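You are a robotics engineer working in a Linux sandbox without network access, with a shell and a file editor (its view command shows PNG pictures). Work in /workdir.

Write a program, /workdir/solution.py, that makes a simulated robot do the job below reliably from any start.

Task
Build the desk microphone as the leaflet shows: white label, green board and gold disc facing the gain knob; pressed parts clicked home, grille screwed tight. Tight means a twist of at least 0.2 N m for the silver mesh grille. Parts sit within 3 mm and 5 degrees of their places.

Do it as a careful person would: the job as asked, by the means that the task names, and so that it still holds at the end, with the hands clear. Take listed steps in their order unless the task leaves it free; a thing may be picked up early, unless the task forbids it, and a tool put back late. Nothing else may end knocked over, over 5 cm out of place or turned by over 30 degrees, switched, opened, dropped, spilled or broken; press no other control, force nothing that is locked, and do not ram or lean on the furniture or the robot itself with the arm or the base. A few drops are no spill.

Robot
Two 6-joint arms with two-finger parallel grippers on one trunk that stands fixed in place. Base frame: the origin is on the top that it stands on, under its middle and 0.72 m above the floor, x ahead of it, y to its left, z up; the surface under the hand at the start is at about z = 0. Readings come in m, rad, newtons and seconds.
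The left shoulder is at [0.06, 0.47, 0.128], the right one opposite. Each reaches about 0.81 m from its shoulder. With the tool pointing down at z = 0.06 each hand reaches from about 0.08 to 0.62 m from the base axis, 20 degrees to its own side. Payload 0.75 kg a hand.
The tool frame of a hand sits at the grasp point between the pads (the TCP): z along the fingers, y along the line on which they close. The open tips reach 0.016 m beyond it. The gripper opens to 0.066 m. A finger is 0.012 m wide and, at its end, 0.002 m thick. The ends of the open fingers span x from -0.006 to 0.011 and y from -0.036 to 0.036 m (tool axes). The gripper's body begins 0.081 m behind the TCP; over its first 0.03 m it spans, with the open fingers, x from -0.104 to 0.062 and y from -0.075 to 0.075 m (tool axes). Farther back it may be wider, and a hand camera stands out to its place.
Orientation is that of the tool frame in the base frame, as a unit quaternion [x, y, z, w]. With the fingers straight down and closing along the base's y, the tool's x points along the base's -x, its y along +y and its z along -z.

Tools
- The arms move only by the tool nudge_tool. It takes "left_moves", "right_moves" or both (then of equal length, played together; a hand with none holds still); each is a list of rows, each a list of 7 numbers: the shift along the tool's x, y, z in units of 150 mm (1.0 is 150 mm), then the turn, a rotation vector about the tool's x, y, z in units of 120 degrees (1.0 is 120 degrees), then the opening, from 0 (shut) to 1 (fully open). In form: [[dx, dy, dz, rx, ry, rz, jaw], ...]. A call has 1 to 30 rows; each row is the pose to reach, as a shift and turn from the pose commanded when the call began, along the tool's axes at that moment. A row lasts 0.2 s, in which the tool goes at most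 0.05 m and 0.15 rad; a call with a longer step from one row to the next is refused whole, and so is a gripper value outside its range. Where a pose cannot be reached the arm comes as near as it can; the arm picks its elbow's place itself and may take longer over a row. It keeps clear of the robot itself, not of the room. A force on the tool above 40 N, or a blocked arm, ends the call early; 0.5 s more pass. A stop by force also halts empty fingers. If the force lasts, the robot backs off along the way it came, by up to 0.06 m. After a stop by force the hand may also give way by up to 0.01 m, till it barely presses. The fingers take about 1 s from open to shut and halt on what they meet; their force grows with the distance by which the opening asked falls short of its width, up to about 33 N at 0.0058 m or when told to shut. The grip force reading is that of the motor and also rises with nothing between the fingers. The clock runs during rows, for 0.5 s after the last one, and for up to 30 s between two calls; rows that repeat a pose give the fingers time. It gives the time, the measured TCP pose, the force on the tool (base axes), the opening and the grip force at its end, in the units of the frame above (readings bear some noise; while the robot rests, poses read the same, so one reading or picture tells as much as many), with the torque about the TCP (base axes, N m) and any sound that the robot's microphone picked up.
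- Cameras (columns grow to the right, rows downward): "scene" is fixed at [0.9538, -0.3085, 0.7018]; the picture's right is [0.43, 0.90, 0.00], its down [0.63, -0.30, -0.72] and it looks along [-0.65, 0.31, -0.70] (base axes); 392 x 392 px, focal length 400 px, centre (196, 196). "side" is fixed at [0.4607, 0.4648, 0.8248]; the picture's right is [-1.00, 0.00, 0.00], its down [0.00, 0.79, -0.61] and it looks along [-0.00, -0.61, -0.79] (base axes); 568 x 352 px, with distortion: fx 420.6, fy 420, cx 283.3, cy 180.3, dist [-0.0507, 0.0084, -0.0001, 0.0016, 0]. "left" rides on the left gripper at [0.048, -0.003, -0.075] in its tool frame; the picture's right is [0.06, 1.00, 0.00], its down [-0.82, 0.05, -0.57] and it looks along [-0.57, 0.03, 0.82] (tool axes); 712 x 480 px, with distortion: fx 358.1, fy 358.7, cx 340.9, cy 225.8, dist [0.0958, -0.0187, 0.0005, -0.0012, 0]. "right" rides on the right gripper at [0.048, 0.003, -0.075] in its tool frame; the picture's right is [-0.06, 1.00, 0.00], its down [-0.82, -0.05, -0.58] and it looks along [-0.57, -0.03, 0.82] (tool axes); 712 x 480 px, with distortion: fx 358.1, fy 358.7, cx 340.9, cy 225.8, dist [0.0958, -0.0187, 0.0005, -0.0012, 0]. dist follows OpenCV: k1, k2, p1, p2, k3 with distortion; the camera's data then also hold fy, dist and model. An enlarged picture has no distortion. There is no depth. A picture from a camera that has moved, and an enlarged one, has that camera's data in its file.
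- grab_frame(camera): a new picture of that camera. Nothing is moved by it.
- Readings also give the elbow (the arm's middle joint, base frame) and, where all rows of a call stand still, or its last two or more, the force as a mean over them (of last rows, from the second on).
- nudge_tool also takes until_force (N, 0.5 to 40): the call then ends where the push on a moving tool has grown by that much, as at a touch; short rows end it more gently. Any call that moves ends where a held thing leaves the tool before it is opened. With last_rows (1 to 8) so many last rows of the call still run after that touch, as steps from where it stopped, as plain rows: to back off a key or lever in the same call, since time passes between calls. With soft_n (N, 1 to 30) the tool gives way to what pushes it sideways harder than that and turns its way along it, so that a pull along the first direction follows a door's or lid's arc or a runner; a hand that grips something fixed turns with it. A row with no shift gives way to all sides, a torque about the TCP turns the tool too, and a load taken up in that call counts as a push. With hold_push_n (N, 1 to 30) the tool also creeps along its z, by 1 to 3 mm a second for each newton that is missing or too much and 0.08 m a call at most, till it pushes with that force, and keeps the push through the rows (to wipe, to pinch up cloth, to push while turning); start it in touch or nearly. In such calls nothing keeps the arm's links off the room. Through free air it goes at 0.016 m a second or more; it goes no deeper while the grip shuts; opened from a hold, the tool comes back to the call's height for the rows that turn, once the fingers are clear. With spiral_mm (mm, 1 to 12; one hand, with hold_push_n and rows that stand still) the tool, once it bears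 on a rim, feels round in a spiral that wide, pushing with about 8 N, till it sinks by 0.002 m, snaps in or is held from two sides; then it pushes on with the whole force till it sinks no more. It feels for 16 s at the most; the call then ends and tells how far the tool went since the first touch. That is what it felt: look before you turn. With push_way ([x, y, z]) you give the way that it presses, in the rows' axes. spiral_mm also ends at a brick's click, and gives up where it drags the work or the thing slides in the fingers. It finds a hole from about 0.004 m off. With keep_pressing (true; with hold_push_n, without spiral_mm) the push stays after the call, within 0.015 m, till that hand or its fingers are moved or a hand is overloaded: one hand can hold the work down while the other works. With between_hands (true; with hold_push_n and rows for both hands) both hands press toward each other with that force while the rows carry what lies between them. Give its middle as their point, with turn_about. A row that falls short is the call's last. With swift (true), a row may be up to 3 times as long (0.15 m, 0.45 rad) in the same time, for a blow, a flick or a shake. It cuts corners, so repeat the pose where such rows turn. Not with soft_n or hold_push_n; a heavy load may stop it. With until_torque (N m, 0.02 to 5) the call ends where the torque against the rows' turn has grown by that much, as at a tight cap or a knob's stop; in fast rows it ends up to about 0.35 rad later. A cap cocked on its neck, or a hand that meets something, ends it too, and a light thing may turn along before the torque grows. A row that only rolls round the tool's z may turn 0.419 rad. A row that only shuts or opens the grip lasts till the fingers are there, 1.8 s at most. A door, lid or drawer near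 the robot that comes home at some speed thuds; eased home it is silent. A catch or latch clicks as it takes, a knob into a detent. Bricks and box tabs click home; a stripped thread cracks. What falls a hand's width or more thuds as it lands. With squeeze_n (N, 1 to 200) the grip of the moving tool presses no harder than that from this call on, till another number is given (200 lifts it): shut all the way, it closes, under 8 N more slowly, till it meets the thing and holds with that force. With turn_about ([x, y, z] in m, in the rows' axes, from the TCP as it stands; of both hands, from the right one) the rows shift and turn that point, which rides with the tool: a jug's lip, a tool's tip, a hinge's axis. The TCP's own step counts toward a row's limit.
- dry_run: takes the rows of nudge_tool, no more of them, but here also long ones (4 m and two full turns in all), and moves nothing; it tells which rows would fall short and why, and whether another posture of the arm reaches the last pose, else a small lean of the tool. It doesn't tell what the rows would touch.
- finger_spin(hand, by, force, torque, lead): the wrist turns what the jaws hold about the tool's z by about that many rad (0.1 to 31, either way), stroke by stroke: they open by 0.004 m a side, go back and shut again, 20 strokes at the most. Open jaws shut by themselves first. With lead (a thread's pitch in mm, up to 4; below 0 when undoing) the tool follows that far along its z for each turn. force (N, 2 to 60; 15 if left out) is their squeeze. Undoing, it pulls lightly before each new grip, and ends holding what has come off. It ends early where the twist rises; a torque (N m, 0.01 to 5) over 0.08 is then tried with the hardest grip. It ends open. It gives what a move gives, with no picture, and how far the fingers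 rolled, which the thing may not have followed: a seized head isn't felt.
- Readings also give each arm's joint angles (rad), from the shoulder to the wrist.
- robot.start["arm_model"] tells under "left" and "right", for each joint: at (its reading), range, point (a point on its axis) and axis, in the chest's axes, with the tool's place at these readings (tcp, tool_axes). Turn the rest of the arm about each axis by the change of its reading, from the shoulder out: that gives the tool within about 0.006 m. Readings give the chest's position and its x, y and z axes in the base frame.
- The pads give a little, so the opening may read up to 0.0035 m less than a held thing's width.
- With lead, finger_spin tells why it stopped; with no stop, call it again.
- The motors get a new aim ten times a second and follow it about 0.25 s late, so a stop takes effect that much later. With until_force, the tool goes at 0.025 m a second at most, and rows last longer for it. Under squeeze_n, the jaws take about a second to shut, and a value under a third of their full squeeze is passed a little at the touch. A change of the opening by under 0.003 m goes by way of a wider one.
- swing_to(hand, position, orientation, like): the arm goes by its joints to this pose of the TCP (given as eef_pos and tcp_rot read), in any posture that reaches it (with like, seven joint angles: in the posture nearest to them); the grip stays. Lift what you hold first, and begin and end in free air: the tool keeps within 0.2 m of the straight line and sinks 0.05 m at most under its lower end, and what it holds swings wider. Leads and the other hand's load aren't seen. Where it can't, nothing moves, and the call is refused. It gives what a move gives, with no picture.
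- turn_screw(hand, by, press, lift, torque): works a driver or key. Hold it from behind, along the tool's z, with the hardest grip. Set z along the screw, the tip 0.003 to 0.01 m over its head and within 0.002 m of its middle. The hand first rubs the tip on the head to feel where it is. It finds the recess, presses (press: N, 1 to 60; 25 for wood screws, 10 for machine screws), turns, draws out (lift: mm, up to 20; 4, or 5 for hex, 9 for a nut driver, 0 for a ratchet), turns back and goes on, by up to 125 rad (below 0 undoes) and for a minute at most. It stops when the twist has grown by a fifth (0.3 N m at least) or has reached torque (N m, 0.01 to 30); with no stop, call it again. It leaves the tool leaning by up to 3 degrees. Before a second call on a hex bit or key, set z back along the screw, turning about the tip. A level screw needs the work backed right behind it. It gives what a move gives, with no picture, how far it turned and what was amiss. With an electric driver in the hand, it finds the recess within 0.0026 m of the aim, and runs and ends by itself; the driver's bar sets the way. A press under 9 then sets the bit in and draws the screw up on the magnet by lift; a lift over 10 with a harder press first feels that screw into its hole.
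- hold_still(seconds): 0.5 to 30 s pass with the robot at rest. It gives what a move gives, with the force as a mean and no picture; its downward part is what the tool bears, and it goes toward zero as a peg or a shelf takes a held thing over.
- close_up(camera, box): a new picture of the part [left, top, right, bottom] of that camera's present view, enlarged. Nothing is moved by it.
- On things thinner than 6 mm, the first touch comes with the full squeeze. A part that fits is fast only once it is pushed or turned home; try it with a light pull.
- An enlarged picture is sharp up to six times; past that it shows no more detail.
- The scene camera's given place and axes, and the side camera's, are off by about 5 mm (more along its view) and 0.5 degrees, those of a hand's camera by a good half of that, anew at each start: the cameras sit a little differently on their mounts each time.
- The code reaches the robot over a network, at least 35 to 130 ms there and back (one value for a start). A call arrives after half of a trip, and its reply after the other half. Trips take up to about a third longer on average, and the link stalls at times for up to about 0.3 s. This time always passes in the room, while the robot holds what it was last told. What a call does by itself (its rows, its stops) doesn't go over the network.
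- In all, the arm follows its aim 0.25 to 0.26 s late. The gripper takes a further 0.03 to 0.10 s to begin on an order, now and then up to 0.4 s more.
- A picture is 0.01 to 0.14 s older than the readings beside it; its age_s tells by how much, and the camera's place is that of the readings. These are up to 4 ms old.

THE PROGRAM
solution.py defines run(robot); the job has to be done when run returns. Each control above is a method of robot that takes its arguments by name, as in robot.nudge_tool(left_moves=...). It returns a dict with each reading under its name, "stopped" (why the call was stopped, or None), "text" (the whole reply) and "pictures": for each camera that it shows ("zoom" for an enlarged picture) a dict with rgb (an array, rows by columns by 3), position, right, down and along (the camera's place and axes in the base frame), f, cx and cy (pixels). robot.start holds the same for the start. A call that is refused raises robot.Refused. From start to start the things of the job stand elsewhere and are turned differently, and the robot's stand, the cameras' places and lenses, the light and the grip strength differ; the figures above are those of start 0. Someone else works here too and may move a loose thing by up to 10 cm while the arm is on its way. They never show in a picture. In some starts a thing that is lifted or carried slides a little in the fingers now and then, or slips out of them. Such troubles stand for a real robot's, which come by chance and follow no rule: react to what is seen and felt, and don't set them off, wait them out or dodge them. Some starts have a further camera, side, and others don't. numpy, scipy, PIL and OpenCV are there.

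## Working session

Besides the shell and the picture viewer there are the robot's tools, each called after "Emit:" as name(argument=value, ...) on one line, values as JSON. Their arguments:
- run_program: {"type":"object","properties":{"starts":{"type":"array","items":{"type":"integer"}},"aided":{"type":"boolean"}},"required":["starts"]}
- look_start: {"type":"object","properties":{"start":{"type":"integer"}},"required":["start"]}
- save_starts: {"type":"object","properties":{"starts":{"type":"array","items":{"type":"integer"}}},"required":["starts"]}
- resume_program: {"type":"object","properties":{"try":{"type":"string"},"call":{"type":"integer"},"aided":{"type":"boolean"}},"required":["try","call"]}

Start 0 reads:
time_s: 0.0
left_eef_pos: [0.3403, 0.0926, 0.2205]
left_tcp_rot: [0.003, 1.0, 0.006, -0.004]
left_ft_force: [0.6, -0.1, 1.0]
left_moment: [0.02, 0.03, 0.01]
left_grip_width: 0.066
left_grasp_force: 0.1
left_joint angles: [0.932, 0.419, 0.0, 1.012, 0.0, 1.728, 0.927]
left_elbow: [0.1651, 0.3279, 0.3781]
right_eef_pos: [0.3045, -0.1774, 0.2916]
right_tcp_rot: [-0.003, 1.0, -0.005, -0.005]
right_ft_force: [-0.7, 0.3, -1.1]
right_moment: [0.0, 0.01, -0.01]
right_grip_width: 0.066
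right_grasp_force: 0.1
right_joint angles: [0.874, 0.113, 0.0, 1.215, 0.002, 1.827, 0.869]
right_elbow: [0.1199, -0.3992, 0.4191]
chest position: [0.0, -0.0, 0.1281]
chest axes: [[1.0, -0.0002, 0.0], [0.0002, 1.0, 0.0], [0.0, 0.0, 1.0]]
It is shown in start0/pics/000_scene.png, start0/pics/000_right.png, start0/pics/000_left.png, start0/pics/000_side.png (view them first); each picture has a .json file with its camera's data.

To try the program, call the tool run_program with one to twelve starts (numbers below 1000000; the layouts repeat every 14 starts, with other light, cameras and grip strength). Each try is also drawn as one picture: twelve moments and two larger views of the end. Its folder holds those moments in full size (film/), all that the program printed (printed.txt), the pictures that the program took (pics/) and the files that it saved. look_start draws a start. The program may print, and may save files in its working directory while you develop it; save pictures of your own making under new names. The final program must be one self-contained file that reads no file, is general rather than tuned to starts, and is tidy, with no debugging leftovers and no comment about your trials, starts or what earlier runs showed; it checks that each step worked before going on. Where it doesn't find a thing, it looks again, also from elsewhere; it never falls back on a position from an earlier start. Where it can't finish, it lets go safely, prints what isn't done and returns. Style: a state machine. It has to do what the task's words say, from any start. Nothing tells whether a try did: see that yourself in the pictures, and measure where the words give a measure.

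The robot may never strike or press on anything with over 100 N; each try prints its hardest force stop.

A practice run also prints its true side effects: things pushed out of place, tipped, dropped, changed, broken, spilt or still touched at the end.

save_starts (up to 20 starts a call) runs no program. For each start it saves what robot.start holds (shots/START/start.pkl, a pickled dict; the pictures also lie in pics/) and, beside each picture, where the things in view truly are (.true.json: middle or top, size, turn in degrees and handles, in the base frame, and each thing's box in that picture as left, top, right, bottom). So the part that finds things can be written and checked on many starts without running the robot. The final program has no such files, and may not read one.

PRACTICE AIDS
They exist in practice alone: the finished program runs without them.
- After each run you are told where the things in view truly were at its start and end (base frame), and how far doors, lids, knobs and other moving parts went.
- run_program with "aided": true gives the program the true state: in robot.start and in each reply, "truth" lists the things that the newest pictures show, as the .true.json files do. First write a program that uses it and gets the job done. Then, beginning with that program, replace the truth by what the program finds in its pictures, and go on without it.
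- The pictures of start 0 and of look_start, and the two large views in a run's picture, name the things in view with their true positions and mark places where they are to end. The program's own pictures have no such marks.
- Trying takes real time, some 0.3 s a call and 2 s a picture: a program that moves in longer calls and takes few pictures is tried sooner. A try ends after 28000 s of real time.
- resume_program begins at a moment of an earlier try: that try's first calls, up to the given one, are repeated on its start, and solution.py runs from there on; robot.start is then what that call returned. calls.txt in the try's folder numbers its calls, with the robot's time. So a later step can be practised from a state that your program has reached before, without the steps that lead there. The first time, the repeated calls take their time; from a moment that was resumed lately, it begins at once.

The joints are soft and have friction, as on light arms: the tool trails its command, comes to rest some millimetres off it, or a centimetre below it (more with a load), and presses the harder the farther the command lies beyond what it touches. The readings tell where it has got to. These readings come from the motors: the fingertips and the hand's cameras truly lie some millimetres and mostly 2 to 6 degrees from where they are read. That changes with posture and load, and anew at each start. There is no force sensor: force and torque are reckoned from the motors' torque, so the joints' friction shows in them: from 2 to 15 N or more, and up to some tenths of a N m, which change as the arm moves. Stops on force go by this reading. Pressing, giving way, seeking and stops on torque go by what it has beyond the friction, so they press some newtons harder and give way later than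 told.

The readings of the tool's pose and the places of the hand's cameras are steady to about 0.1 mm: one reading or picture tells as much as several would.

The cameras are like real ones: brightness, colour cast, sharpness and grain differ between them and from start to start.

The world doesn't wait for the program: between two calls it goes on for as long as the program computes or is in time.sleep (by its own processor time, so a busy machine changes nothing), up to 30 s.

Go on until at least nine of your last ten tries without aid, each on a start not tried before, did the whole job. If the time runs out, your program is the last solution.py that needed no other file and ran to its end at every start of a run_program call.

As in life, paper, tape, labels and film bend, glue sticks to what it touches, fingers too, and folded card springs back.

```bash
cd /workdir; ls -laR . | head -60; for f in start0/pics/*.json; do echo $f; cat $f; echo; done; nproc; free -g; python3 -V; pip list 2>/dev/null
```

```text
.:
total 16
drwxr-xr-x  4 agent agent 4096 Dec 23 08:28 .
drwxr-xr-x 22 root  root  4096 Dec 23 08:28 ..
drwxr-xr-x  2 agent agent 4096 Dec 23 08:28 pics
drwxr-xr-x  3 agent agent 4096 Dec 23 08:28 start0

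./pics:
total 8
drwxr-xr-x 2 agent agent 4096 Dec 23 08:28 .
drwxr-xr-x 4 agent agent 4096 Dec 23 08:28 ..

./start0:
total 12
drwxr-xr-x 3 agent agent 4096 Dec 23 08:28 .
drwxr-xr-x 4 agent agent 4096 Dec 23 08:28 ..
drwxr-xr-x 2 agent agent 4096 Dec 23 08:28 pics

./start0/pics:
total 1528
drwxr-xr-x 2 agent agent   4096 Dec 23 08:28 .
drwxr-xr-x 3 agent agent   4096 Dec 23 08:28 ..
-rw-r--r-- 1 agent agent    277 Jan  1  1970 000_left.json
-rw-r--r-- 1 agent agent 517115 Jan  1  1970 000_left.png
-rw-r--r-- 1 agent agent    277 Jan  1  1970 000_right.json
-rw-r--r-- 1 agent agent 425329 Jan  1  1970 000_right.png
-rw-r--r-- 1 agent agent    198 Jan  1  1970 000_scene.json
-rw-r--r-- 1 agent agent 274554 Jan  1  1970 000_scene.png
-rw-r--r-- 1 agent agent    274 Jan  1  1970 000_side.json
-rw-r--r-- 1 agent agent 312755 Jan  1  1970 000_side.png
start0/pics/000_left.json
{"position": [0.2932, 0.0886, 0.2959], "right": [-0.0557, 0.9984, 0.0132], "down": [0.8217, 0.0384, 0.5686], "along": [0.5671, 0.0425, -0.8225], "f": 358.1, "cx": 340.9, "cy": 225.8, "fy": 358.7, "dist": [0.0958, -0.0187, 0.0005, -0.0012, 0], "model": "radial", "age_s": 0.033}
start0/pics/000_right.json
{"position": [0.2574, -0.1732, 0.3669], "right": [0.0537, 0.9985, -0.011], "down": [0.8224, -0.038, 0.5676], "along": [0.5664, -0.0396, -0.8231], "f": 358.1, "cx": 340.9, "cy": 225.8, "fy": 358.7, "dist": [0.0958, -0.0187, 0.0005, -0.0012, 0], "model": "radial", "age_s": 0.04}
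start0/pics/000_scene.json
{"position": [0.9538, -0.3085, 0.7018], "right": [0.4292, 0.9032, 0.0], "down": [0.6301, -0.2994, -0.7165], "along": [-0.6471, 0.3076, -0.6976], "f": 400.2, "cx": 196.0, "cy": 196.0, "age_s": 0.126}
start0/pics/000_side.json
{"position": [0.4607, 0.4648, 0.8248], "right": [-1.0, 0.0029, 0.0], "down": [0.0023, 0.7921, -0.6104], "along": [-0.0018, -0.6104, -0.7921], "f": 420.6, "cx": 283.3, "cy": 180.3, "fy": 420.0, "dist": [-0.0507, 0.0084, -0.0001, 0.0016, 0], "model": "radial", "age_s": 0.117}
2
               total        used        free      shared  buff/cache   available
Mem:               3           0           3           0           0           3
Swap:              0           0           0
Python 3.13.15
```

View /workdir/start0/pics/000_scene.png

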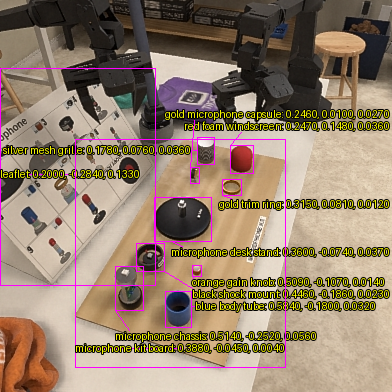

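View /workdir/start0/pics/000_right.png

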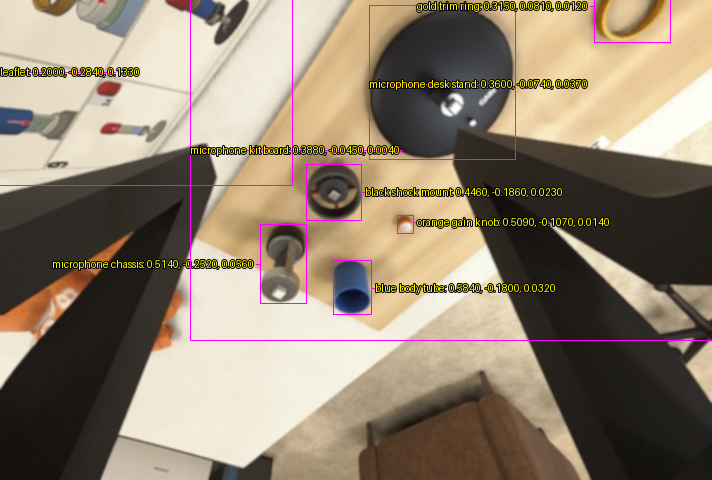

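View /workdir/start0/pics/000_left.png

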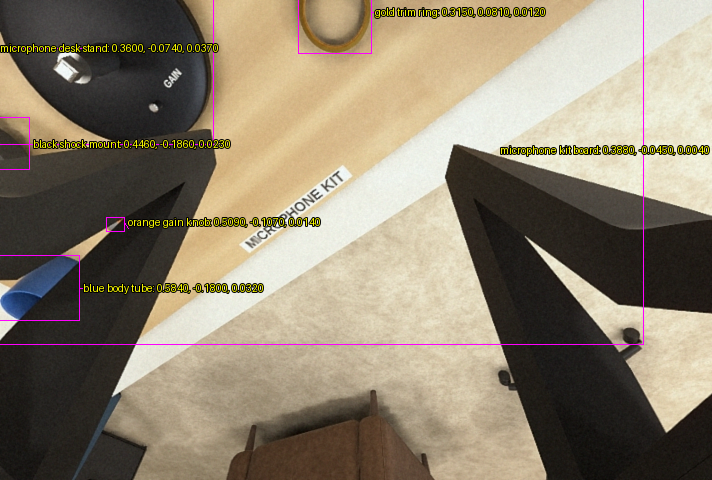

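View /workdir/start0/pics/000_side.png

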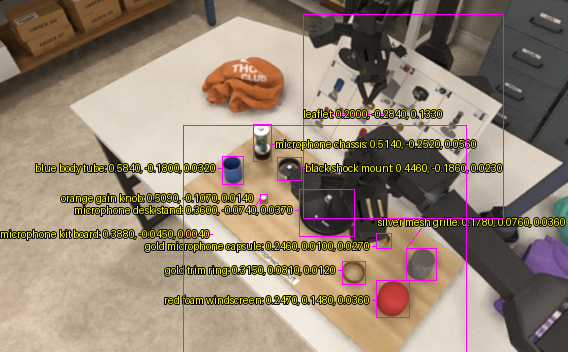

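Emit:
save_starts(starts=[0,1,2,3,4,5,6,7,8,9,10,11,12,13])

```text
shots/0: start.pkl, pics/000_scene.true.json, pics/000_right.true.json, pics/000_left.true.json, pics/000_side.true.json
start 1: the simulator could not run this start; take another
shots/2: start.pkl, pics/000_scene.true.json, pics/000_right.true.json, pics/000_left.true.json, pics/000_side.true.json
start 3: the simulator could not run this start; take another
shots/4: start.pkl, pics/000_scene.true.json, pics/000_right.true.json, pics/000_left.true.json, pics/000_side.true.json
shots/5: start.pkl, pics/000_scene.true.json, pics/000_right.true.json, pics/000_left.true.json, pics/000_side.true.json
shots/6: start.pkl, pics/000_scene.true.json, pics/000_right.true.json, pics/000_left.true.json, pics/000_side.true.json
start 7: the simulator could not run this start; take another
shots/8: start.pkl, pics/000_scene.true.json, pics/000_right.true.json, pics/000_left.true.json, pics/000_side.true.json
start 9: the simulator could not run this start; take another
shots/10: start.pkl, pics/000_scene.true.json, pics/000_right.true.json, pics/000_left.true.json, pics/000_side.true.json
shots/11: start.pkl, pics/000_scene.true.json, pics/000_right.true.json, pics/000_left.true.json, pics/000_side.true.json
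shots/12: start.pkl, pics/000_scene.true.json, pics/000_right.true.json, pics/000_left.true.json, pics/000_side.true.json
shots/13: start.pkl, pics/000_scene.true.json, pics/000_right.true.json, pics/000_left.true.json, pics/000_side.true.json
```

```bash
cd /workdir; python3 -c "
import numpy, scipy, PIL, cv2
print(numpy.__version__, scipy.__version__, PIL.__version__, cv2.__version__)
"; ls shots/* | head -30; ls shots/0/pics; cat shots/0/pics/*scene.true.json; which gcc g++ cc; python3 -c "import matplotlib" ; python3 -c "import torch"; python3 -c "import sklearn"
```

```text
2.3.5 1.16.1 12.3.0 4.12.0
shots/0:
pics
start.pkl

shots/10:
pics
start.pkl

shots/11:
pics
start.pkl

shots/12:
pics
start.pkl

shots/13:
pics
start.pkl

shots/2:
pics
start.pkl

shots/4:
pics
start.pkl

shots/5:
pics
000_left.json
000_left.png
000_left.true.json
000_right.json
000_right.png
000_right.true.json
000_scene.json
000_scene.png
000_scene.true.json
000_side.json
000_side.png
000_side.true.json
{"time_s": 0.0, "things": [{"name": "microphone desk stand", "centre": [0.36, -0.074, 0.037], "size": [0.132, 0.132, 0.06], "yaw": 136.0, "tilt": 0, "foot_top_z": [0.007, 0.067], "box": [154, 197, 211, 241]}, {"name": "blue body tube", "centre": [0.584, -0.18, 0.032], "size": [0.047, 0.047, 0.05], "yaw": 136.0, "tilt": 0, "foot_top_z": [0.007, 0.057], "box": [165, 291, 191, 327]}, {"name": "gold trim ring", "centre": [0.315, 0.081, 0.012], "size": [0.049, 0.049, 0.01], "yaw": 136.0, "tilt": 0, "foot_top_z": [0.007, 0.017], "box": [222, 179, 241, 195]}, {"name": "red foam windscreen", "centre": [0.247, 0.148, 0.036], "size": [0.058, 0.058, 0.057], "yaw": 136.0, "tilt": 0, "foot_top_z": [0.007, 0.064], "box": [230, 145, 253, 173]}, {"name": "orange gain knob", "centre": [0.509, -0.107, 0.014],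 "size": [0.018, 0.018, 0.014], "yaw": 136.0, "tilt": 0, "foot_top_z": [0.007, 0.021], "box": [192, 265, 201, 276]}, {"name": "black shock mount", "centre": [0.446, -0.186, 0.023], "size": [0.058, 0.058, 0.032], "yaw": 136.0, "tilt": 0, "foot_top_z": [0.007, 0.039], "box": [136, 243, 164, 271]}, {"name": "microphone chassis", "centre": [0.514, -0.252, 0.056], "size": [0.046, 0.046, 0.098], "yaw": 136.0, "tilt": 0, "foot_top_z": [0.007, 0.105], "box": [115, 266, 143, 310]}, {"name": "gold microphone capsule", "centre": [0.246, 0.01, 0.027], "size": [0.03, 0.018, 0.04], "yaw": 136.0, "tilt": 0, "foot_top_z": [0.007, 0.047], "box": [190, 167, 199, 183]}, {"name": "silver mesh grille", "centre": [0.178, 0.076, 0.036], "size": [0.047, 0.047, 0.057], "yaw": 136.0, "tilt": 0, "foot_top_z": [0.007, 0.064], "box": [197, 137, 214, 164]}, {"name": "leaflet", "centre": [0.2, -0.284, 0.133], "size": [0.42, 0.193, 0.265], "yaw": 129.0, "tilt": 0, "foot_top_z": [0.0, 0.265], "box": [0, 68, 155, 285]}, {"name": "microphone kit board", "centre": [0.388, -0.045, 0.004], "size": [0.6, 0.3, 0.007], "yaw": 136.0, "tilt": 0, "foot_top_z": [0.0, 0.007], "box": [75, 139, 285, 367]}]}which: no gcc in (/usr/local/sbin:/usr/local/bin:/usr/sbin:/usr/bin:/sbin:/bin)
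which: no g++ in (/usr/local/sbin:/usr/local/bin:/usr/sbin:/usr/bin:/sbin:/bin)
which: no cc in (/usr/local/sbin:/usr/local/bin:/usr/sbin:/usr/bin:/sbin:/bin)
Traceback (most recent call last):
  File "<string>", line 1, in <module>
    import matplotlib
ModuleNotFoundError: No module named 'matplotlib'
Traceback (most recent call last):
  File "<string>", line 1, in <module>
    import torch
ModuleNotFoundError: No module named 'torch'
Traceback (most recent call last):
  File "<string>", line 1, in <module>
    import sklearn
ModuleNotFoundError: No module named 'sklearn'
```

```bash
cd /workdir; ls shots; python3 - <<'E'
import pickle, json, glob
d=pickle.load(open('shots/0/start.pkl','rb'))
for k,v in d.items():
    if k=='pictures':
        for c,p in v.items(): print(c,{a:(b if a!='rgb' else b.shape) for a,b in p.items()})
    else: print(k,repr(v)[:3000])
for s in sorted(int(x.split('/')[1]) for x in glob.glob('shots/*')):
    t=json.load(open(f'shots/{s}/pics/000_scene.true.json'))
    print(s)
    for th in t['things']: print('   ',th['name'],th['centre'],th['size'],th['yaw'])
E
```

```text
0
10
11
12
13
2
4
5
6
8
stopped None
text 'time_s: 0.0\nleft_eef_pos: [0.3403, 0.0926, 0.2205]\nleft_tcp_rot: [0.003, 1.0, 0.006, -0.004]\nleft_ft_force: [0.6, -0.1, 1.0]\nleft_moment: [0.02, 0.03, 0.01]\nleft_grip_width: 0.066\nleft_grasp_force: 0.1\nleft_joint angles: [0.932, 0.419, 0.0, 1.012, 0.0, 1.728, 0.927]\nleft_elbow: [0.1651, 0.3279, 0.3781]\nright_eef_pos: [0.3045, -0.1774, 0.2916]\nright_tcp_rot: [-0.003, 1.0, -0.005, -0.005]\nright_ft_force: [-0.7, 0.3, -1.1]\nright_moment: [0.0, 0.01, -0.01]\nright_grip_width: 0.066\nright_grasp_force: 0.1\nright_joint angles: [0.874, 0.113, 0.0, 1.215, 0.002, 1.827, 0.869]\nright_elbow: [0.1199, -0.3992, 0.4191]\nchest position: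 [0.0, -0.0, 0.1281]\nchest axes: [[1.0, -0.0002, 0.0], [0.0002, 1.0, 0.0], [0.0, 0.0, 1.0]]'
time_s 0.0
left_eef_pos [0.3403, 0.0926, 0.2205]
left_tcp_rot [0.003, 1.0, 0.006, -0.004]
left_ft_force [0.6, -0.1, 1.0]
left_moment [0.02, 0.03, 0.01]
left_grip_width 0.066
left_grasp_force 0.1
left_joint angles [0.932, 0.419, 0.0, 1.012, 0.0, 1.728, 0.927]
left_elbow [0.1651, 0.3279, 0.3781]
right_eef_pos [0.3045, -0.1774, 0.2916]
right_tcp_rot [-0.003, 1.0, -0.005, -0.005]
right_ft_force [-0.7, 0.3, -1.1]
right_moment [0.0, 0.01, -0.01]
right_grip_width 0.066
right_grasp_force 0.1
right_joint angles [0.874, 0.113, 0.0, 1.215, 0.002, 1.827, 0.869]
right_elbow [0.1199, -0.3992, 0.4191]
chest position [0.0, -0.0, 0.1281]
chest axes [[1.0, -0.0002, 0.0], [0.0002, 1.0, 0.0], [0.0, 0.0, 1.0]]
scene {'position': array([ 0.9538, -0.3085,  0.7018]), 'right': array([0.4292, 0.9032, 0.    ]), 'down': array([ 0.6301, -0.2994, -0.7165]), 'along': array([-0.6471,  0.3076, -0.6976]), 'f': 400.2, 'cx': 196.0, 'cy': 196.0, 'age_s': 0.126, 'rgb': (392, 392, 3)}
right {'position': array([ 0.2574, -0.1732,  0.3669]), 'right': array([ 0.0537,  0.9985, -0.011 ]), 'down': array([ 0.8224, -0.038 ,  0.5676]), 'along': array([ 0.5664, -0.0396, -0.8231]), 'f': 358.1, 'cx': 340.9, 'cy': 225.8, 'fy': 358.7, 'dist': array([ 0.0958, -0.0187,  0.0005, -0.0012,  0.    ]), 'model': 'radial', 'age_s': 0.04, 'rgb': (480, 712, 3)}
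left {'position': array([0.2932, 0.0886, 0.2959]), 'right': array([-0.0557,  0.9984,  0.0132]), 'down': array([0.8217, 0.0384, 0.5686]), 'along': array([ 0.5671,  0.0425, -0.8225]), 'f': 358.1, 'cx': 340.9, 'cy': 225.8, 'fy': 358.7, 'dist': array([ 0.0958, -0.0187,  0.0005, -0.0012,  0.    ]), 'model': 'radial', 'age_s': 0.033, 'rgb': (480, 712, 3)}
side {'position': array([0.4607, 0.4648, 0.8248]), 'right': array([-1.    ,  0.0029,  0.    ]), 'down': array([ 0.0023,  0.7921, -0.6104]), 'along': array([-0.0018, -0.6104, -0.7921]), 'f': 420.6, 'cx': 283.3, 'cy': 180.3, 'fy': 420.0, 'dist': array([-0.0507,  0.0084, -0.0001,  0.0016,  0.    ]), 'model': 'radial', 'age_s': 0.117, 'rgb': (352, 568, 3)}
arm_model {'left': {'at': [0.93201, 0.41801, 0.0, 1.01194, 0.00017, 1.72735, 0.92677], 'range': [[-3.05433, 3.05433], [-1.81514, 1.22173], [0.0, 0.0], [0.03491, 3.10669], [-3.05433, 3.05433], [-1.8326, 2.19911], [-3.05433, 3.05433]], 'point': [[0.06, 0.47, -0.048], [0.06, 0.47, 0.0], [0.06, 0.47, 0.0], [0.1651, 0.3285, 0.25], [0.2831, 0.1695, 0.2781], [0.3422, 0.0901, 0.2921], [0.3412, 0.0914, 0.1874]], 'axis': [[0.0, 0.0, -1.0], [0.8028, 0.5962, 0.0], [0.0, 0.0, 0.0], [0.8028, 0.5962, 0.0], [-0.5903, 0.7949, -0.1404], [0.8028, 0.5962, -0.0002], [0.0096, -0.0125, 0.9999]], 'slides': [False, False, False, False, False, False, False], 'tcp': [0.3403, 0.0925, 0.0924], 'tool_axes': [[-1.0, 0.0044, 0.0088], [0.0045, 0.9999, 0.0124], [-0.0088, 0.0125, -0.9999]]}, 'right': {'at': [0.87441, 0.1138, 0.0, 1.21492, 0.00122, 1.82806, 0.86848], 'range': [[-3.05433, 3.05433], [-1.81514, 1.22173], [0.0, 0.0], [0.03491, 3.10669], [-3.05433, 3.05433], [-1.8326, 2.19911], [-3.05433, 3.05433]], 'point': [[0.06, -0.47, -0.048], [0.06, -0.47, 0.0], [0.06, -0.47, 0.0], [0.1198, -0.3985, 0.2913], [0.2444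, -0.2495, 0.3393], [0.3066, -0.1751, 0.3633], [0.3055, -0.1762, 0.2585]], 'axis': [[0.0, 0.0, 1.0], [-0.7671, 0.6415, 0.0], [0.0, 0.0, 0.0], [-0.7671, 0.6415, 0.0], [0.6228, 0.7447, 0.2398], [-0.7673, 0.6413, 0.0011], [-0.0106, -0.0109, -0.9999]], 'slides': [False, False, False, False, False, False, False], 'tcp': [0.3046, -0.1773, 0.1636], 'tool_axes': [[-0.9999, -0.0053, 0.0098], [-0.0054, 0.9999, -0.0109], [-0.0098, -0.0109, -0.9999]]}}
0
    microphone desk stand [0.36, -0.074, 0.037] [0.132, 0.132, 0.06] 136.0
    blue body tube [0.584, -0.18, 0.032] [0.047, 0.047, 0.05] 136.0
    gold trim ring [0.315, 0.081, 0.012] [0.049, 0.049, 0.01] 136.0
    red foam windscreen [0.247, 0.148, 0.036] [0.058, 0.058, 0.057] 136.0
    orange gain knob [0.509, -0.107, 0.014] [0.018, 0.018, 0.014] 136.0
    black shock mount [0.446, -0.186, 0.023] [0.058, 0.058, 0.032] 136.0
    microphone chassis [0.514, -0.252, 0.056] [0.046, 0.046, 0.098] 136.0
    gold microphone capsule [0.246, 0.01, 0.027] [0.03, 0.018, 0.04] 136.0
    silver mesh grille [0.178, 0.076, 0.036] [0.047, 0.047, 0.057] 136.0
    leaflet [0.2, -0.284, 0.133] [0.42, 0.193, 0.265] 129.0
    microphone kit board [0.388, -0.045, 0.004] [0.6, 0.3, 0.007] 136.0
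2
    microphone desk stand [0.361, -0.073, 0.037] [0.132, 0.132, 0.06] 135.0
    blue body tube [0.584, -0.182, 0.032] [0.047, 0.047, 0.05] 135.0
    gold trim ring [0.318, 0.082, 0.012] [0.049, 0.049, 0.01] 135.0
    red foam windscreen [0.25, 0.149, 0.036] [0.058, 0.058, 0.057] 135.0
    orange gain knob [0.509, -0.108, 0.014] [0.018, 0.018, 0.014] 135.0
    black shock mount [0.446, -0.186, 0.023] [0.058, 0.058, 0.032] 135.0
    microphone chassis [0.513, -0.253, 0.056] [0.046, 0.046, 0.098] 135.0
    gold microphone capsule [0.247, 0.011, 0.027] [0.03, 0.018, 0.04] 135.0
    silver mesh grille [0.18, 0.078, 0.036] [0.047, 0.047, 0.057] 135.0
    leaflet [0.218, -0.3, 0.133] [0.42, 0.193, 0.265] 138.0
    microphone kit board [0.389, -0.045, 0.004] [0.6, 0.3, 0.007] 135.0Traceback (most recent call last):
  File "<stdin>", line 10, in <module>
KeyError: 'size'
```

```bash
cd /workdir; python3 - <<'E'
import pickle, json, glob
for s in sorted(int(x.split('/')[1]) for x in glob.glob('shots/*')):
    t=json.load(open(f'shots/{s}/pics/000_scene.true.json'))
    print(s)
    for th in t['things']: print('   ',th['name'],th.get('centre'),th.get('size'),th.get('yaw'), {k:v for k,v in th.items() if k not in('name','centre','size','yaw','tilt','foot_top_z','box')})
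from PIL import Image
ss=sorted(int(x.split('/')[1]) for x in glob.glob('shots/*'))
W=Image.new('RGB',(392*5,392*2))
for i,s in enumerate(ss):
    W.paste(Image.open(f'shots/{s}/pics/000_scene.png'),(392*(i%5),392*(i//5)))
W.save('pics/m_scene.png')
E
```

```text
0
    microphone desk stand [0.36, -0.074, 0.037] [0.132, 0.132, 0.06] 136.0 {}
    blue body tube [0.584, -0.18, 0.032] [0.047, 0.047, 0.05] 136.0 {}
    gold trim ring [0.315, 0.081, 0.012] [0.049, 0.049, 0.01] 136.0 {}
    red foam windscreen [0.247, 0.148, 0.036] [0.058, 0.058, 0.057] 136.0 {}
    orange gain knob [0.509, -0.107, 0.014] [0.018, 0.018, 0.014] 136.0 {}
    black shock mount [0.446, -0.186, 0.023] [0.058, 0.058, 0.032] 136.0 {}
    microphone chassis [0.514, -0.252, 0.056] [0.046, 0.046, 0.098] 136.0 {}
    gold microphone capsule [0.246, 0.01, 0.027] [0.03, 0.018, 0.04] 136.0 {}
    silver mesh grille [0.178, 0.076, 0.036] [0.047, 0.047, 0.057] 136.0 {}
    leaflet [0.2, -0.284, 0.133] [0.42, 0.193, 0.265] 129.0 {}
    microphone kit board [0.388, -0.045, 0.004] [0.6, 0.3, 0.007] 136.0 {}
2
    microphone desk stand [0.361, -0.073, 0.037] [0.132, 0.132, 0.06] 135.0 {}
    blue body tube [0.584, -0.182, 0.032] [0.047, 0.047, 0.05] 135.0 {}
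    gold trim ring [0.318, 0.082, 0.012] [0.049, 0.049, 0.01] 135.0 {}
    red foam windscreen [0.25, 0.149, 0.036] [0.058, 0.058, 0.057] 135.0 {}
    orange gain knob [0.509, -0.108, 0.014] [0.018, 0.018, 0.014] 135.0 {}
    black shock mount [0.446, -0.186, 0.023] [0.058, 0.058, 0.032] 135.0 {}
    microphone chassis [0.513, -0.253, 0.056] [0.046, 0.046, 0.098] 135.0 {}
    gold microphone capsule [0.247, 0.011, 0.027] [0.03, 0.018, 0.04] 135.0 {}
    silver mesh grille [0.18, 0.078, 0.036] [0.047, 0.047, 0.057] 135.0 {}
    leaflet [0.218, -0.3, 0.133] [0.42, 0.193, 0.265] 138.0 {}
    microphone kit board [0.389, -0.045, 0.004] [0.6, 0.3, 0.007] 135.0 {}
    orange t-shirt [0.573, -0.514, 0.028] None None {'corners': [[0.476, -0.438, 0.016], [0.467, -0.559, 0.019], [0.648, -0.587, 0.023], [0.677, -0.452, 0.012]], 'top_z': 0.094, 'own_corners': [[0.684, -0.469, 0.002], [0.53, -0.476, 0.001], [0.558, -0.475, 0.017], [0.657, -0.544, 0.001]], 'lies_open': 0.21, 'neck': [0.509, -0.546, 0.006]}
4
    microphone desk stand [0.374, -0.082, 0.037] [0.132, 0.132, 0.06] 137.0 {}
    blue body tube [0.601, -0.182, 0.032] [0.047, 0.047, 0.05] 137.0 {}
    gold trim ring [0.325, 0.071, 0.012] [0.049, 0.049, 0.01] 137.0 {}
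    red foam windscreen [0.255, 0.136, 0.036] [0.058, 0.058, 0.057] 137.0 {}
    orange gain knob [0.524, -0.111, 0.014] [0.018, 0.018, 0.014] 137.0 {}
    black shock mount [0.463, -0.192, 0.023] [0.058, 0.058, 0.032] 137.0 {}
    microphone chassis [0.533, -0.256, 0.056] [0.046, 0.046, 0.098] 137.0 {}
    gold microphone capsule [0.257, -0.002, 0.027] [0.03, 0.018, 0.04] 137.0 {}
    silver mesh grille [0.187, 0.062, 0.036] [0.047, 0.047, 0.057] 137.0 {}
    leaflet [0.247, -0.323, 0.133] [0.42, 0.193, 0.265] 138.0 {}
    microphone kit board [0.401, -0.053, 0.004] [0.6, 0.3, 0.007] 137.0 {}
5
    microphone desk stand [0.352, -0.055, 0.037] [0.132, 0.132, 0.06] 134.0 {}
    blue body tube [0.573, -0.167, 0.032] [0.047, 0.047, 0.05] 134.0 {}
    gold trim ring [0.312, 0.101, 0.012] [0.049, 0.049, 0.01] 134.0 {}
    red foam windscreen [0.245, 0.169, 0.036] [0.058, 0.058, 0.057] 134.0 {}
    orange gain knob [0.5, -0.092, 0.014] [0.018, 0.018, 0.014] 134.0 {}
    black shock mount [0.436, -0.169, 0.023] [0.058, 0.058, 0.032] 134.0 {}
    microphone chassis [0.502, -0.237, 0.056] [0.046, 0.046, 0.098] 134.0 {}
    gold microphone capsule [0.24, 0.031, 0.027] [0.03, 0.018, 0.04] 134.0 {}
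    silver mesh grille [0.174, 0.099, 0.036] [0.047, 0.047, 0.057] 134.0 {}
    leaflet [0.199, -0.311, 0.133] [0.42, 0.193, 0.265] 147.0 {}
    microphone kit board [0.381, -0.027, 0.004] [0.6, 0.3, 0.007] 134.0 {}
    orange t-shirt [0.573, -0.514, 0.028] None None {'corners': [[0.476, -0.438, 0.016], [0.467, -0.559, 0.019], [0.648, -0.587, 0.023], [0.677, -0.452, 0.012]], 'top_z': 0.094, 'own_corners': [[0.684, -0.469, 0.002], [0.53, -0.476, 0.001], [0.558, -0.475, 0.017], [0.657, -0.544, 0.001]], 'lies_open': 0.21, 'neck': [0.509, -0.546, 0.006]}
6
    microphone desk stand [0.293, 0.001, 0.037] [0.132, 0.132, 0.06] 44.0 {}
    blue body tube [0.18, -0.22, 0.032] [0.047, 0.047, 0.05] 44.0 {}
    gold trim ring [0.449, 0.041, 0.012] [0.049, 0.049, 0.01] 44.0 {}
    red foam windscreen [0.518, 0.107, 0.036] [0.058, 0.058, 0.057] 44.0 {}
    orange gain knob [0.255, -0.147, 0.014] [0.018, 0.018, 0.014] 44.0 {}
    black shock mount [0.179, -0.082, 0.023] [0.058, 0.058, 0.032] 44.0 {}
    microphone chassis [0.11, -0.148, 0.056] [0.046, 0.046, 0.098] 44.0 {}
    gold microphone capsule [0.38, 0.113, 0.027] [0.03, 0.018, 0.04] 44.0 {}
    silver mesh grille [0.448, 0.179, 0.036] [0.047, 0.047, 0.057] 44.0 {}
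    microphone kit board [0.321, -0.028, 0.004] [0.6, 0.3, 0.007] 44.0 {}
    leaflet [0.165, 0.273, 0.133] [0.42, 0.193, 0.265] 38.0 {}
    folded purple t-shirt [0.502, 0.461, 0.031] [0.215, 0.244, 0.021] 46.0 {}
    folded purple t-shirt [0.503, 0.453, 0.01] [0.215, 0.244, 0.021] 44.0 {}
8
    microphone desk stand [0.364, -0.072, 0.037] [0.132, 0.132, 0.06] 134.0 {}
    blue body tube [0.586, -0.185, 0.032] [0.047, 0.047, 0.05] 134.0 {}
    gold trim ring [0.324, 0.084, 0.012] [0.049, 0.049, 0.01] 134.0 {}
    red foam windscreen [0.257, 0.152, 0.036] [0.058, 0.058, 0.057] 134.0 {}
    orange gain knob [0.512, -0.109, 0.014] [0.018, 0.018, 0.014] 134.0 {}
    black shock mount [0.448, -0.186, 0.023] [0.058, 0.058, 0.032] 134.0 {}
    microphone chassis [0.514, -0.254, 0.056] [0.046, 0.046, 0.098] 134.0 {}
    gold microphone capsule [0.252, 0.014, 0.027] [0.03, 0.018, 0.04] 134.0 {}
    silver mesh grille [0.186, 0.082, 0.036] [0.047, 0.047, 0.057] 134.0 {}
    leaflet [0.166, -0.277, 0.133] [0.42, 0.193, 0.265] 149.0 {}
    microphone kit board [0.393, -0.044, 0.004] [0.6, 0.3, 0.007] 134.0 {}
    orange t-shirt [0.573, -0.514, 0.028] None None {'corners': [[0.476, -0.438, 0.016], [0.467, -0.559, 0.019], [0.648, -0.587, 0.023], [0.677, -0.452, 0.012]], 'top_z': 0.094, 'own_corners': [[0.684, -0.469, 0.002], [0.53, -0.476, 0.001], [0.558, -0.475, 0.017], [0.657, -0.544, 0.001]], 'lies_open': 0.21, 'neck': [0.509, -0.546, 0.006]}
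10
    microphone desk stand [0.295, 0.008, 0.037] [0.132, 0.132, 0.06] 44.0 {}
    blue body tube [0.183, -0.214, 0.032] [0.047, 0.047, 0.05] 44.0 {}
    gold trim ring [0.451, 0.048, 0.012] [0.049, 0.049, 0.01] 44.0 {}
    red foam windscreen [0.519, 0.114, 0.036] [0.058, 0.058, 0.057] 44.0 {}
    orange gain knob [0.258, -0.14, 0.014] [0.018, 0.018, 0.014] 44.0 {}
    black shock mount [0.181, -0.076, 0.023] [0.058, 0.058, 0.032] 44.0 {}
    microphone chassis [0.113, -0.142, 0.056] [0.046, 0.046, 0.098] 44.0 {}
    gold microphone capsule [0.382, 0.12, 0.027] [0.03, 0.018, 0.04] 44.0 {}
    silver mesh grille [0.45, 0.186, 0.036] [0.047, 0.047, 0.057] 44.0 {}
    leaflet [0.165, 0.26, 0.133] [0.42, 0.193, 0.265] 36.0 {}
    microphone kit board [0.323, -0.021, 0.004] [0.6, 0.3, 0.007] 44.0 {}
    folded purple t-shirt [0.502, 0.461, 0.031] [0.215, 0.244, 0.021] 46.0 {}
    folded purple t-shirt [0.503, 0.453, 0.01] [0.215, 0.244, 0.021] 44.0 {}
11
    microphone desk stand [0.351, -0.066, 0.037] [0.132, 0.132, 0.06] 135.0 {}
    blue body tube [0.573, -0.178, 0.032] [0.047, 0.047, 0.05] 135.0 {}
    gold trim ring [0.31, 0.089, 0.012] [0.049, 0.049, 0.01] 135.0 {}
    red foam windscreen [0.243, 0.157, 0.036] [0.058, 0.058, 0.057] 135.0 {}
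    orange gain knob [0.499, -0.103, 0.014] [0.018, 0.018, 0.014] 135.0 {}
    black shock mount [0.435, -0.18, 0.023] [0.058, 0.058, 0.032] 135.0 {}
    microphone chassis [0.502, -0.248, 0.056] [0.046, 0.046, 0.098] 135.0 {}
    gold microphone capsule [0.239, 0.019, 0.027] [0.03, 0.018, 0.04] 135.0 {}
    silver mesh grille [0.172, 0.087, 0.036] [0.047, 0.047, 0.057] 135.0 {}
    leaflet [0.23, -0.315, 0.133] [0.42, 0.193, 0.265] 138.0 {}
    microphone kit board [0.38, -0.038, 0.004] [0.6, 0.3, 0.007] 135.0 {}
12
    microphone desk stand [0.369, -0.064, 0.037] [0.132, 0.132, 0.06] 134.0 {}
    blue body tube [0.59, -0.177, 0.032] [0.047, 0.047, 0.05] 134.0 {}
    gold trim ring [0.329, 0.093, 0.012] [0.049, 0.049, 0.01] 134.0 {}
    red foam windscreen [0.263, 0.161, 0.036] [0.058, 0.058, 0.057] 134.0 {}
    orange gain knob [0.517, -0.101, 0.014] [0.018, 0.018, 0.014] 134.0 {}
    black shock mount [0.452, -0.178, 0.023] [0.058, 0.058, 0.032] 134.0 {}
    microphone chassis [0.519, -0.246, 0.056] [0.046, 0.046, 0.098] 134.0 {}
    gold microphone capsule [0.258, 0.023, 0.027] [0.03, 0.018, 0.04] 134.0 {}
    silver mesh grille [0.191, 0.091, 0.036] [0.047, 0.047, 0.057] 134.0 {}
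    leaflet [0.147, -0.26, 0.133] [0.42, 0.193, 0.265] 137.0 {}
    microphone kit board [0.398, -0.036, 0.004] [0.6, 0.3, 0.007] 134.0 {}
    orange t-shirt [0.573, -0.514, 0.028] None None {'corners': [[0.476, -0.438, 0.016], [0.467, -0.559, 0.019], [0.648, -0.587, 0.023], [0.677, -0.452, 0.012]], 'top_z': 0.094, 'own_corners': [[0.684, -0.469, 0.002], [0.53, -0.476, 0.001], [0.558, -0.475, 0.017], [0.657, -0.544, 0.001]], 'lies_open': 0.21, 'neck': [0.509, -0.546, 0.006]}
13
    microphone desk stand [0.274, -0.014, 0.037] [0.132, 0.132, 0.06] 48.0 {}
    blue body tube [0.174, -0.241, 0.032] [0.047, 0.047, 0.05] 48.0 {}
    gold trim ring [0.427, 0.035, 0.012] [0.049, 0.049, 0.01] 48.0 {}
    red foam windscreen [0.492, 0.105, 0.036] [0.058, 0.058, 0.057] 48.0 {}
    orange gain knob [0.245, -0.164, 0.014] [0.018, 0.018, 0.014] 48.0 {}
    black shock mount [0.165, -0.104, 0.023] [0.058, 0.058, 0.032] 48.0 {}
    microphone chassis [0.101, -0.174, 0.056] [0.046, 0.046, 0.098] 48.0 {}
    gold microphone capsule [0.354, 0.103, 0.027] [0.03, 0.018, 0.04] 48.0 {}
    silver mesh grille [0.418, 0.173, 0.036] [0.047, 0.047, 0.057] 48.0 {}
    leaflet [0.154, 0.234, 0.133] [0.42, 0.193, 0.265] 47.0 {}
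    microphone kit board [0.303, -0.041, 0.004] [0.6, 0.3, 0.007] 48.0 {}
    folded purple t-shirt [0.502, 0.461, 0.031] [0.215, 0.244, 0.021] 46.0 {}
    folded purple t-shirt [0.503, 0.453, 0.01] [0.215, 0.244, 0.021] 44.0 {}
```

View /workdir/pics/m_scene.png

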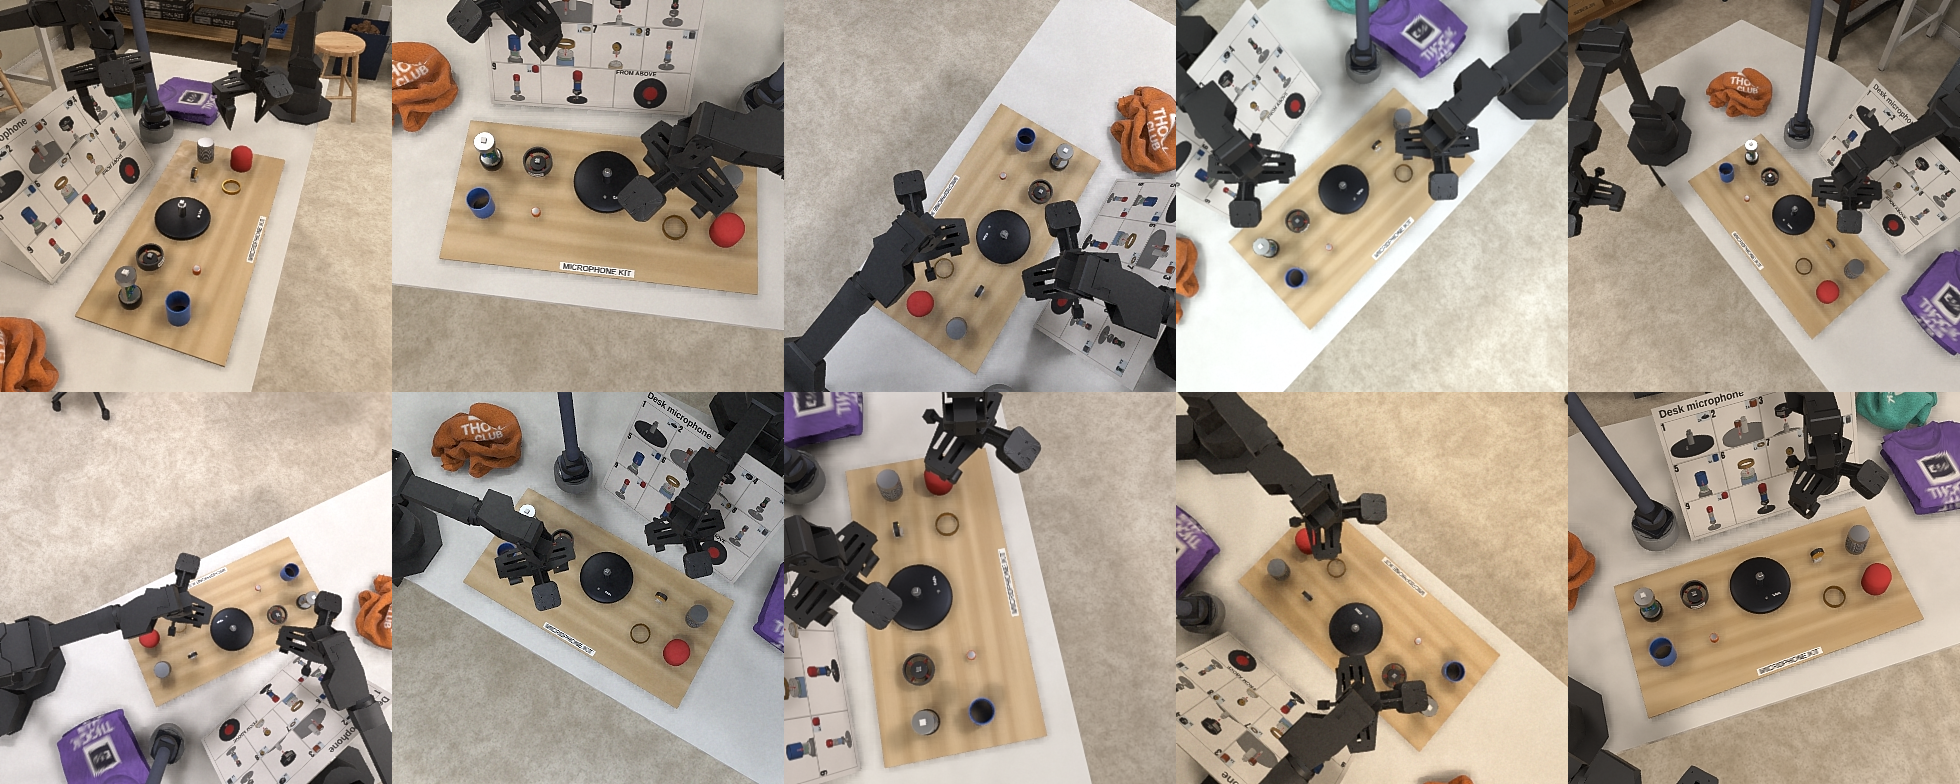

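```bash
cd /workdir; cat > solution.py <<'E'
import os, sys, numpy as np
def run(robot):
    print(os.getcwd(), os.listdir('.'), sys.version, os.path.exists('/workdir/shots'))
    print([a for a in dir(robot) if not a.startswith('_')])
    r = robot.close_up(camera='scene', box=[80, 0, 320, 120])
    print(r['text'])
    print({k:v for k,v in r['pictures']['zoom'].items() if k!='rgb'}, r['pictures']['zoom']['rgb'].shape)
    # raise the right hand out of the way
    r = robot.nudge_tool(right_moves=[[0,-0.3*i/1.0,-0.05*i,0,0,0,1] for i in range(1,6)])
    print(r['text']); print(r.keys(), r['pictures'].keys())
    r = robot.close_up(camera='scene', box=[80, 0, 320, 120])
    for box in ([70,125,120,180],[125,140,170,185],[65,180,115,225],[130,200,160,230],[175,145,255,225],[260,205,305,250]):
        r = robot.close_up(camera='scene', box=box)
E
```

```text
(no output)
```

Emit:
run_program(starts=[2], aided=true)

```text
start 2: the program ran to its end; ended at 2 s after 9 calls; force stops 0; side effects: none; picture: runs/002_start2/film.png
truly, at the start (base frame, m): microphone desk stand middle [0.361, -0.073, 0.037], turned 135.0 degrees; blue body tube middle [0.584, -0.182, 0.032], turned 135.0 degrees; gold trim ring middle [0.318, 0.082, 0.012], turned 135.0 degrees; red foam windscreen middle [0.25, 0.149, 0.036], turned 135.0 degrees; orange gain knob middle [0.509, -0.108, 0.014], turned 135.0 degrees; black shock mount middle [0.446, -0.186, 0.023], turned 135.0 degrees; microphone chassis middle [0.513, -0.253, 0.056], turned 135.0 degrees; gold microphone capsule middle [0.247, 0.011, 0.027], turned 135.0 degrees; silver mesh grille middle [0.18, 0.078, 0.036], turned 135.0 degrees; leaflet middle [0.218, -0.3, 0.133], turned 138.0 degrees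; microphone kit board middle [0.389, -0.045, 0.004], turned 135.0 degrees; orange t-shirt middle [0.573, -0.514, 0.028], its own corners (two of the hem, then the upper outer ends) [[0.684, -0.469, 0.002], [0.53, -0.476, 0.001], [0.558, -0.475, 0.017], [0.657, -0.544, 0.001]], the middle of its top edge [0.509, -0.546, 0.006], 21% lying open
truly, at the end (base frame, m): microphone desk stand middle [0.361, -0.073, 0.037], turned 135.0 degrees; blue body tube middle [0.584, -0.182, 0.032], turned 135.0 degrees; gold trim ring middle [0.318, 0.082, 0.012], turned 135.0 degrees; red foam windscreen middle [0.25, 0.149, 0.036], turned 135.0 degrees; orange gain knob middle [0.509, -0.108, 0.014], turned 135.0 degrees; black shock mount middle [0.446, -0.186, 0.023], turned 135.0 degrees; microphone chassis middle [0.513, -0.253, 0.056], turned 135.0 degrees; gold microphone capsule middle [0.247, 0.011, 0.027], turned 135.0 degrees; silver mesh grille middle [0.18, 0.078, 0.036], turned 135.0 degrees; microphone kit board middle [0.389, -0.045, 0.004], turned 135.0 degrees; orange t-shirt middle [0.573, -0.514, 0.028], its own corners (two of the hem, then the upper outer ends) [[0.684, -0.469, 0.002], [0.53, -0.476, 0.001], [0.558, -0.475, 0.017], [0.657, -0.544, 0.001]], the middle of its top edge [0.509, -0.546, 0.006], 21% lying open; leaflet middle [0.218, -0.3, 0.133], turned 138.0 degrees
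/workdir/runs/002_start2 ['.link', 'solution.py', 'printed.txt', 'pics'] 3.13.15 (main, Aug  5 2026, 12:25:43) [GCC 15.3.0] True
['Refused', 'start']
1.63 times; it has an f, cx and cy of its own
{'position': array([0.6241, 0.2023, 0.9232]), 'right': array([-0.7818,  0.6236,  0.    ]), 'down': array([ 0.583 ,  0.7309, -0.3547]), 'along': array([-0.2212, -0.2773, -0.935 ]), 'f': 802.5, 'cx': 189.5, 'cy': 320.1, 'age_s': 0.037} (392, 392, 3)
time_s: 1.7
left_eef_pos: [0.3447, 0.0711, 0.2207]
left_tcp_rot: [0.003, 1.0, 0.007, -0.005]
left_ft_force: [-6.6, 9.0, -5.8]
left_moment: [-0.12, -0.18, -0.01]
left_grip_width: 0.0661
left_grasp_force: 0.1
left_joint angles: [0.951, 0.518, 0.0, 0.848, 0.002, 1.794, 0.944]
left_elbow: [0.1759, 0.3069, 0.359]
right_eef_pos: [0.3725, -0.4983, 0.2824]
right_tcp_rot: [0.002, 1.0, -0.001, -0.01]
right_ft_force: [-1.1, -0.5, -4.9]
right_moment: [0.04, -0.32, 0.0]
right_grip_width: 0.0661
right_grasp_force: 0.0
right_joint angles: [-0.089, -0.124, 0.0, 1.529, -0.003, 1.756, -0.087]
right_elbow: [0.082, -0.472, 0.433]
right joints allow a turn about the tool's z of: [3.142, -2.967]
chest position: [-0.0001, 0.0001, 0.128]
chest axes: [[1.0, 0.0, 0.0], [0.0, 1.0, 0.0], [0.0, 0.0, 1.0]]
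dict_keys(['stopped', 'text', 'time_s', 'left_eef_pos', 'left_tcp_rot', 'left_ft_force', 'left_moment', 'left_grip_width', 'left_grasp_force', 'left_joint angles', 'left_elbow', 'right_eef_pos', 'right_tcp_rot', 'right_ft_force', 'right_moment', 'right_grip_width', 'right_grasp_force', 'right_joint angles', 'right_elbow', "right joints allow a turn about the tool's z of", 'chest position', 'chest axes', 'truth', 'pictures']) dict_keys([])
```

```bash
cd /workdir; ls -la runs/002_start2 runs/002_start2/*/; cat runs/002_start2/calls.txt; python3 - <<'E'
from PIL import Image
import glob
fs=sorted(glob.glob('runs/002_start2/pics/*zoom*.png'))
W=Image.new('RGB',(392*4,392*2))
for i,f in enumerate(fs): W.paste(Image.open(f),(392*(i%4),392*(i//4)))
W.save('pics/m.png')
E
```

```text
runs/002_start2:
total 764
drwxr-xr-x 4 agent agent   4096 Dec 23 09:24 .
drwxr-xr-x 3 agent agent   4096 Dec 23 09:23 ..
-rw-r--r-- 1 agent agent    155 Jan  1  1970 calls.txt
drwxr-xr-x 2 agent agent   4096 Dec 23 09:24 film
-rw-r--r-- 1 agent agent 751039 Jan  1  1970 film.png
drwxr-xr-x 2 agent agent   4096 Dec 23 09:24 pics
-rw-r--r-- 1 agent agent   1675 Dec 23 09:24 printed.txt
-rw-r--r-- 1 agent agent    811 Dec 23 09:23 solution.py

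runs/002_start2/film/:
total 2480
drwxr-xr-x 2 agent agent   4096 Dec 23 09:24 .
drwxr-xr-x 4 agent agent   4096 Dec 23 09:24 ..
-rw-r--r-- 1 agent agent 210948 Jan  1  1970 00_0s.png
-rw-r--r-- 1 agent agent 210948 Jan  1  1970 01_0s.png
-rw-r--r-- 1 agent agent 210948 Jan  1  1970 02_0s.png
-rw-r--r-- 1 agent agent 210948 Jan  1  1970 03_0s.png
-rw-r--r-- 1 agent agent 210948 Jan  1  1970 04_0s.png
-rw-r--r-- 1 agent agent 210948 Jan  1  1970 05_0s.png
-rw-r--r-- 1 agent agent 207609 Jan  1  1970 06_2s.png
-rw-r--r-- 1 agent agent 207609 Jan  1  1970 07_2s.png
-rw-r--r-- 1 agent agent 207609 Jan  1  1970 08_2s.png
-rw-r--r-- 1 agent agent 207609 Jan  1  1970 09_2s.png
-rw-r--r-- 1 agent agent 207609 Jan  1  1970 10_2s.png
-rw-r--r-- 1 agent agent 207609 Jan  1  1970 11_2s.png

runs/002_start2/pics/:
total 3180
drwxr-xr-x 2 agent agent   4096 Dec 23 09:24 .
drwxr-xr-x 4 agent agent   4096 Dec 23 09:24 ..
-rw-r--r-- 1 agent agent    277 Jan  1  1970 000_left.json
-rw-r--r-- 1 agent agent 416499 Jan  1  1970 000_left.png
-rw-r--r-- 1 agent agent    280 Jan  1  1970 000_right.json
-rw-r--r-- 1 agent agent 508876 Jan  1  1970 000_right.png
-rw-r--r-- 1 agent agent    196 Jan  1  1970 000_scene.json
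-rw-r--r-- 1 agent agent 247441 Jan  1  1970 000_scene.png
-rw-r--r-- 1 agent agent    277 Jan  1  1970 000_side.json
-rw-r--r-- 1 agent agent 275652 Jan  1  1970 000_side.png
-rw-r--r-- 1 agent agent    196 Jan  1  1970 001_zoom.json
-rw-r--r-- 1 agent agent 246781 Jan  1  1970 001_zoom.png
-rw-r--r-- 1 agent agent    196 Jan  1  1970 003_zoom.json
-rw-r--r-- 1 agent agent 243668 Jan  1  1970 003_zoom.png
-rw-r--r-- 1 agent agent    197 Jan  1  1970 004_zoom.json
-rw-r--r-- 1 agent agent 208203 Jan  1  1970 004_zoom.png
-rw-r--r-- 1 agent agent    197 Jan  1  1970 005_zoom.json
-rw-r--r-- 1 agent agent 209739 Jan  1  1970 005_zoom.png
-rw-r--r-- 1 agent agent    198 Jan  1  1970 006_zoom.json
-rw-r--r-- 1 agent agent 202189 Jan  1  1970 006_zoom.png
-rw-r--r-- 1 agent agent    197 Jan  1  1970 007_zoom.json
-rw-r--r-- 1 agent agent 195793 Jan  1  1970 007_zoom.png
-rw-r--r-- 1 agent agent    197 Jan  1  1970 008_zoom.json
-rw-r--r-- 1 agent agent 210753 Jan  1  1970 008_zoom.png
-rw-r--r-- 1 agent agent    198 Jan  1  1970 009_zoom.json
-rw-r--r-- 1 agent agent 206299 Jan  1  1970 009_zoom.png
1 0.1 s close_up
2 1.7 s nudge_tool
3 1.8 s close_up
4 1.9 s close_up
5 1.9 s close_up
6 2.0 s close_up
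7 2.1 s close_up
8 2.2 s close_up
9 2.3 s close_up
```

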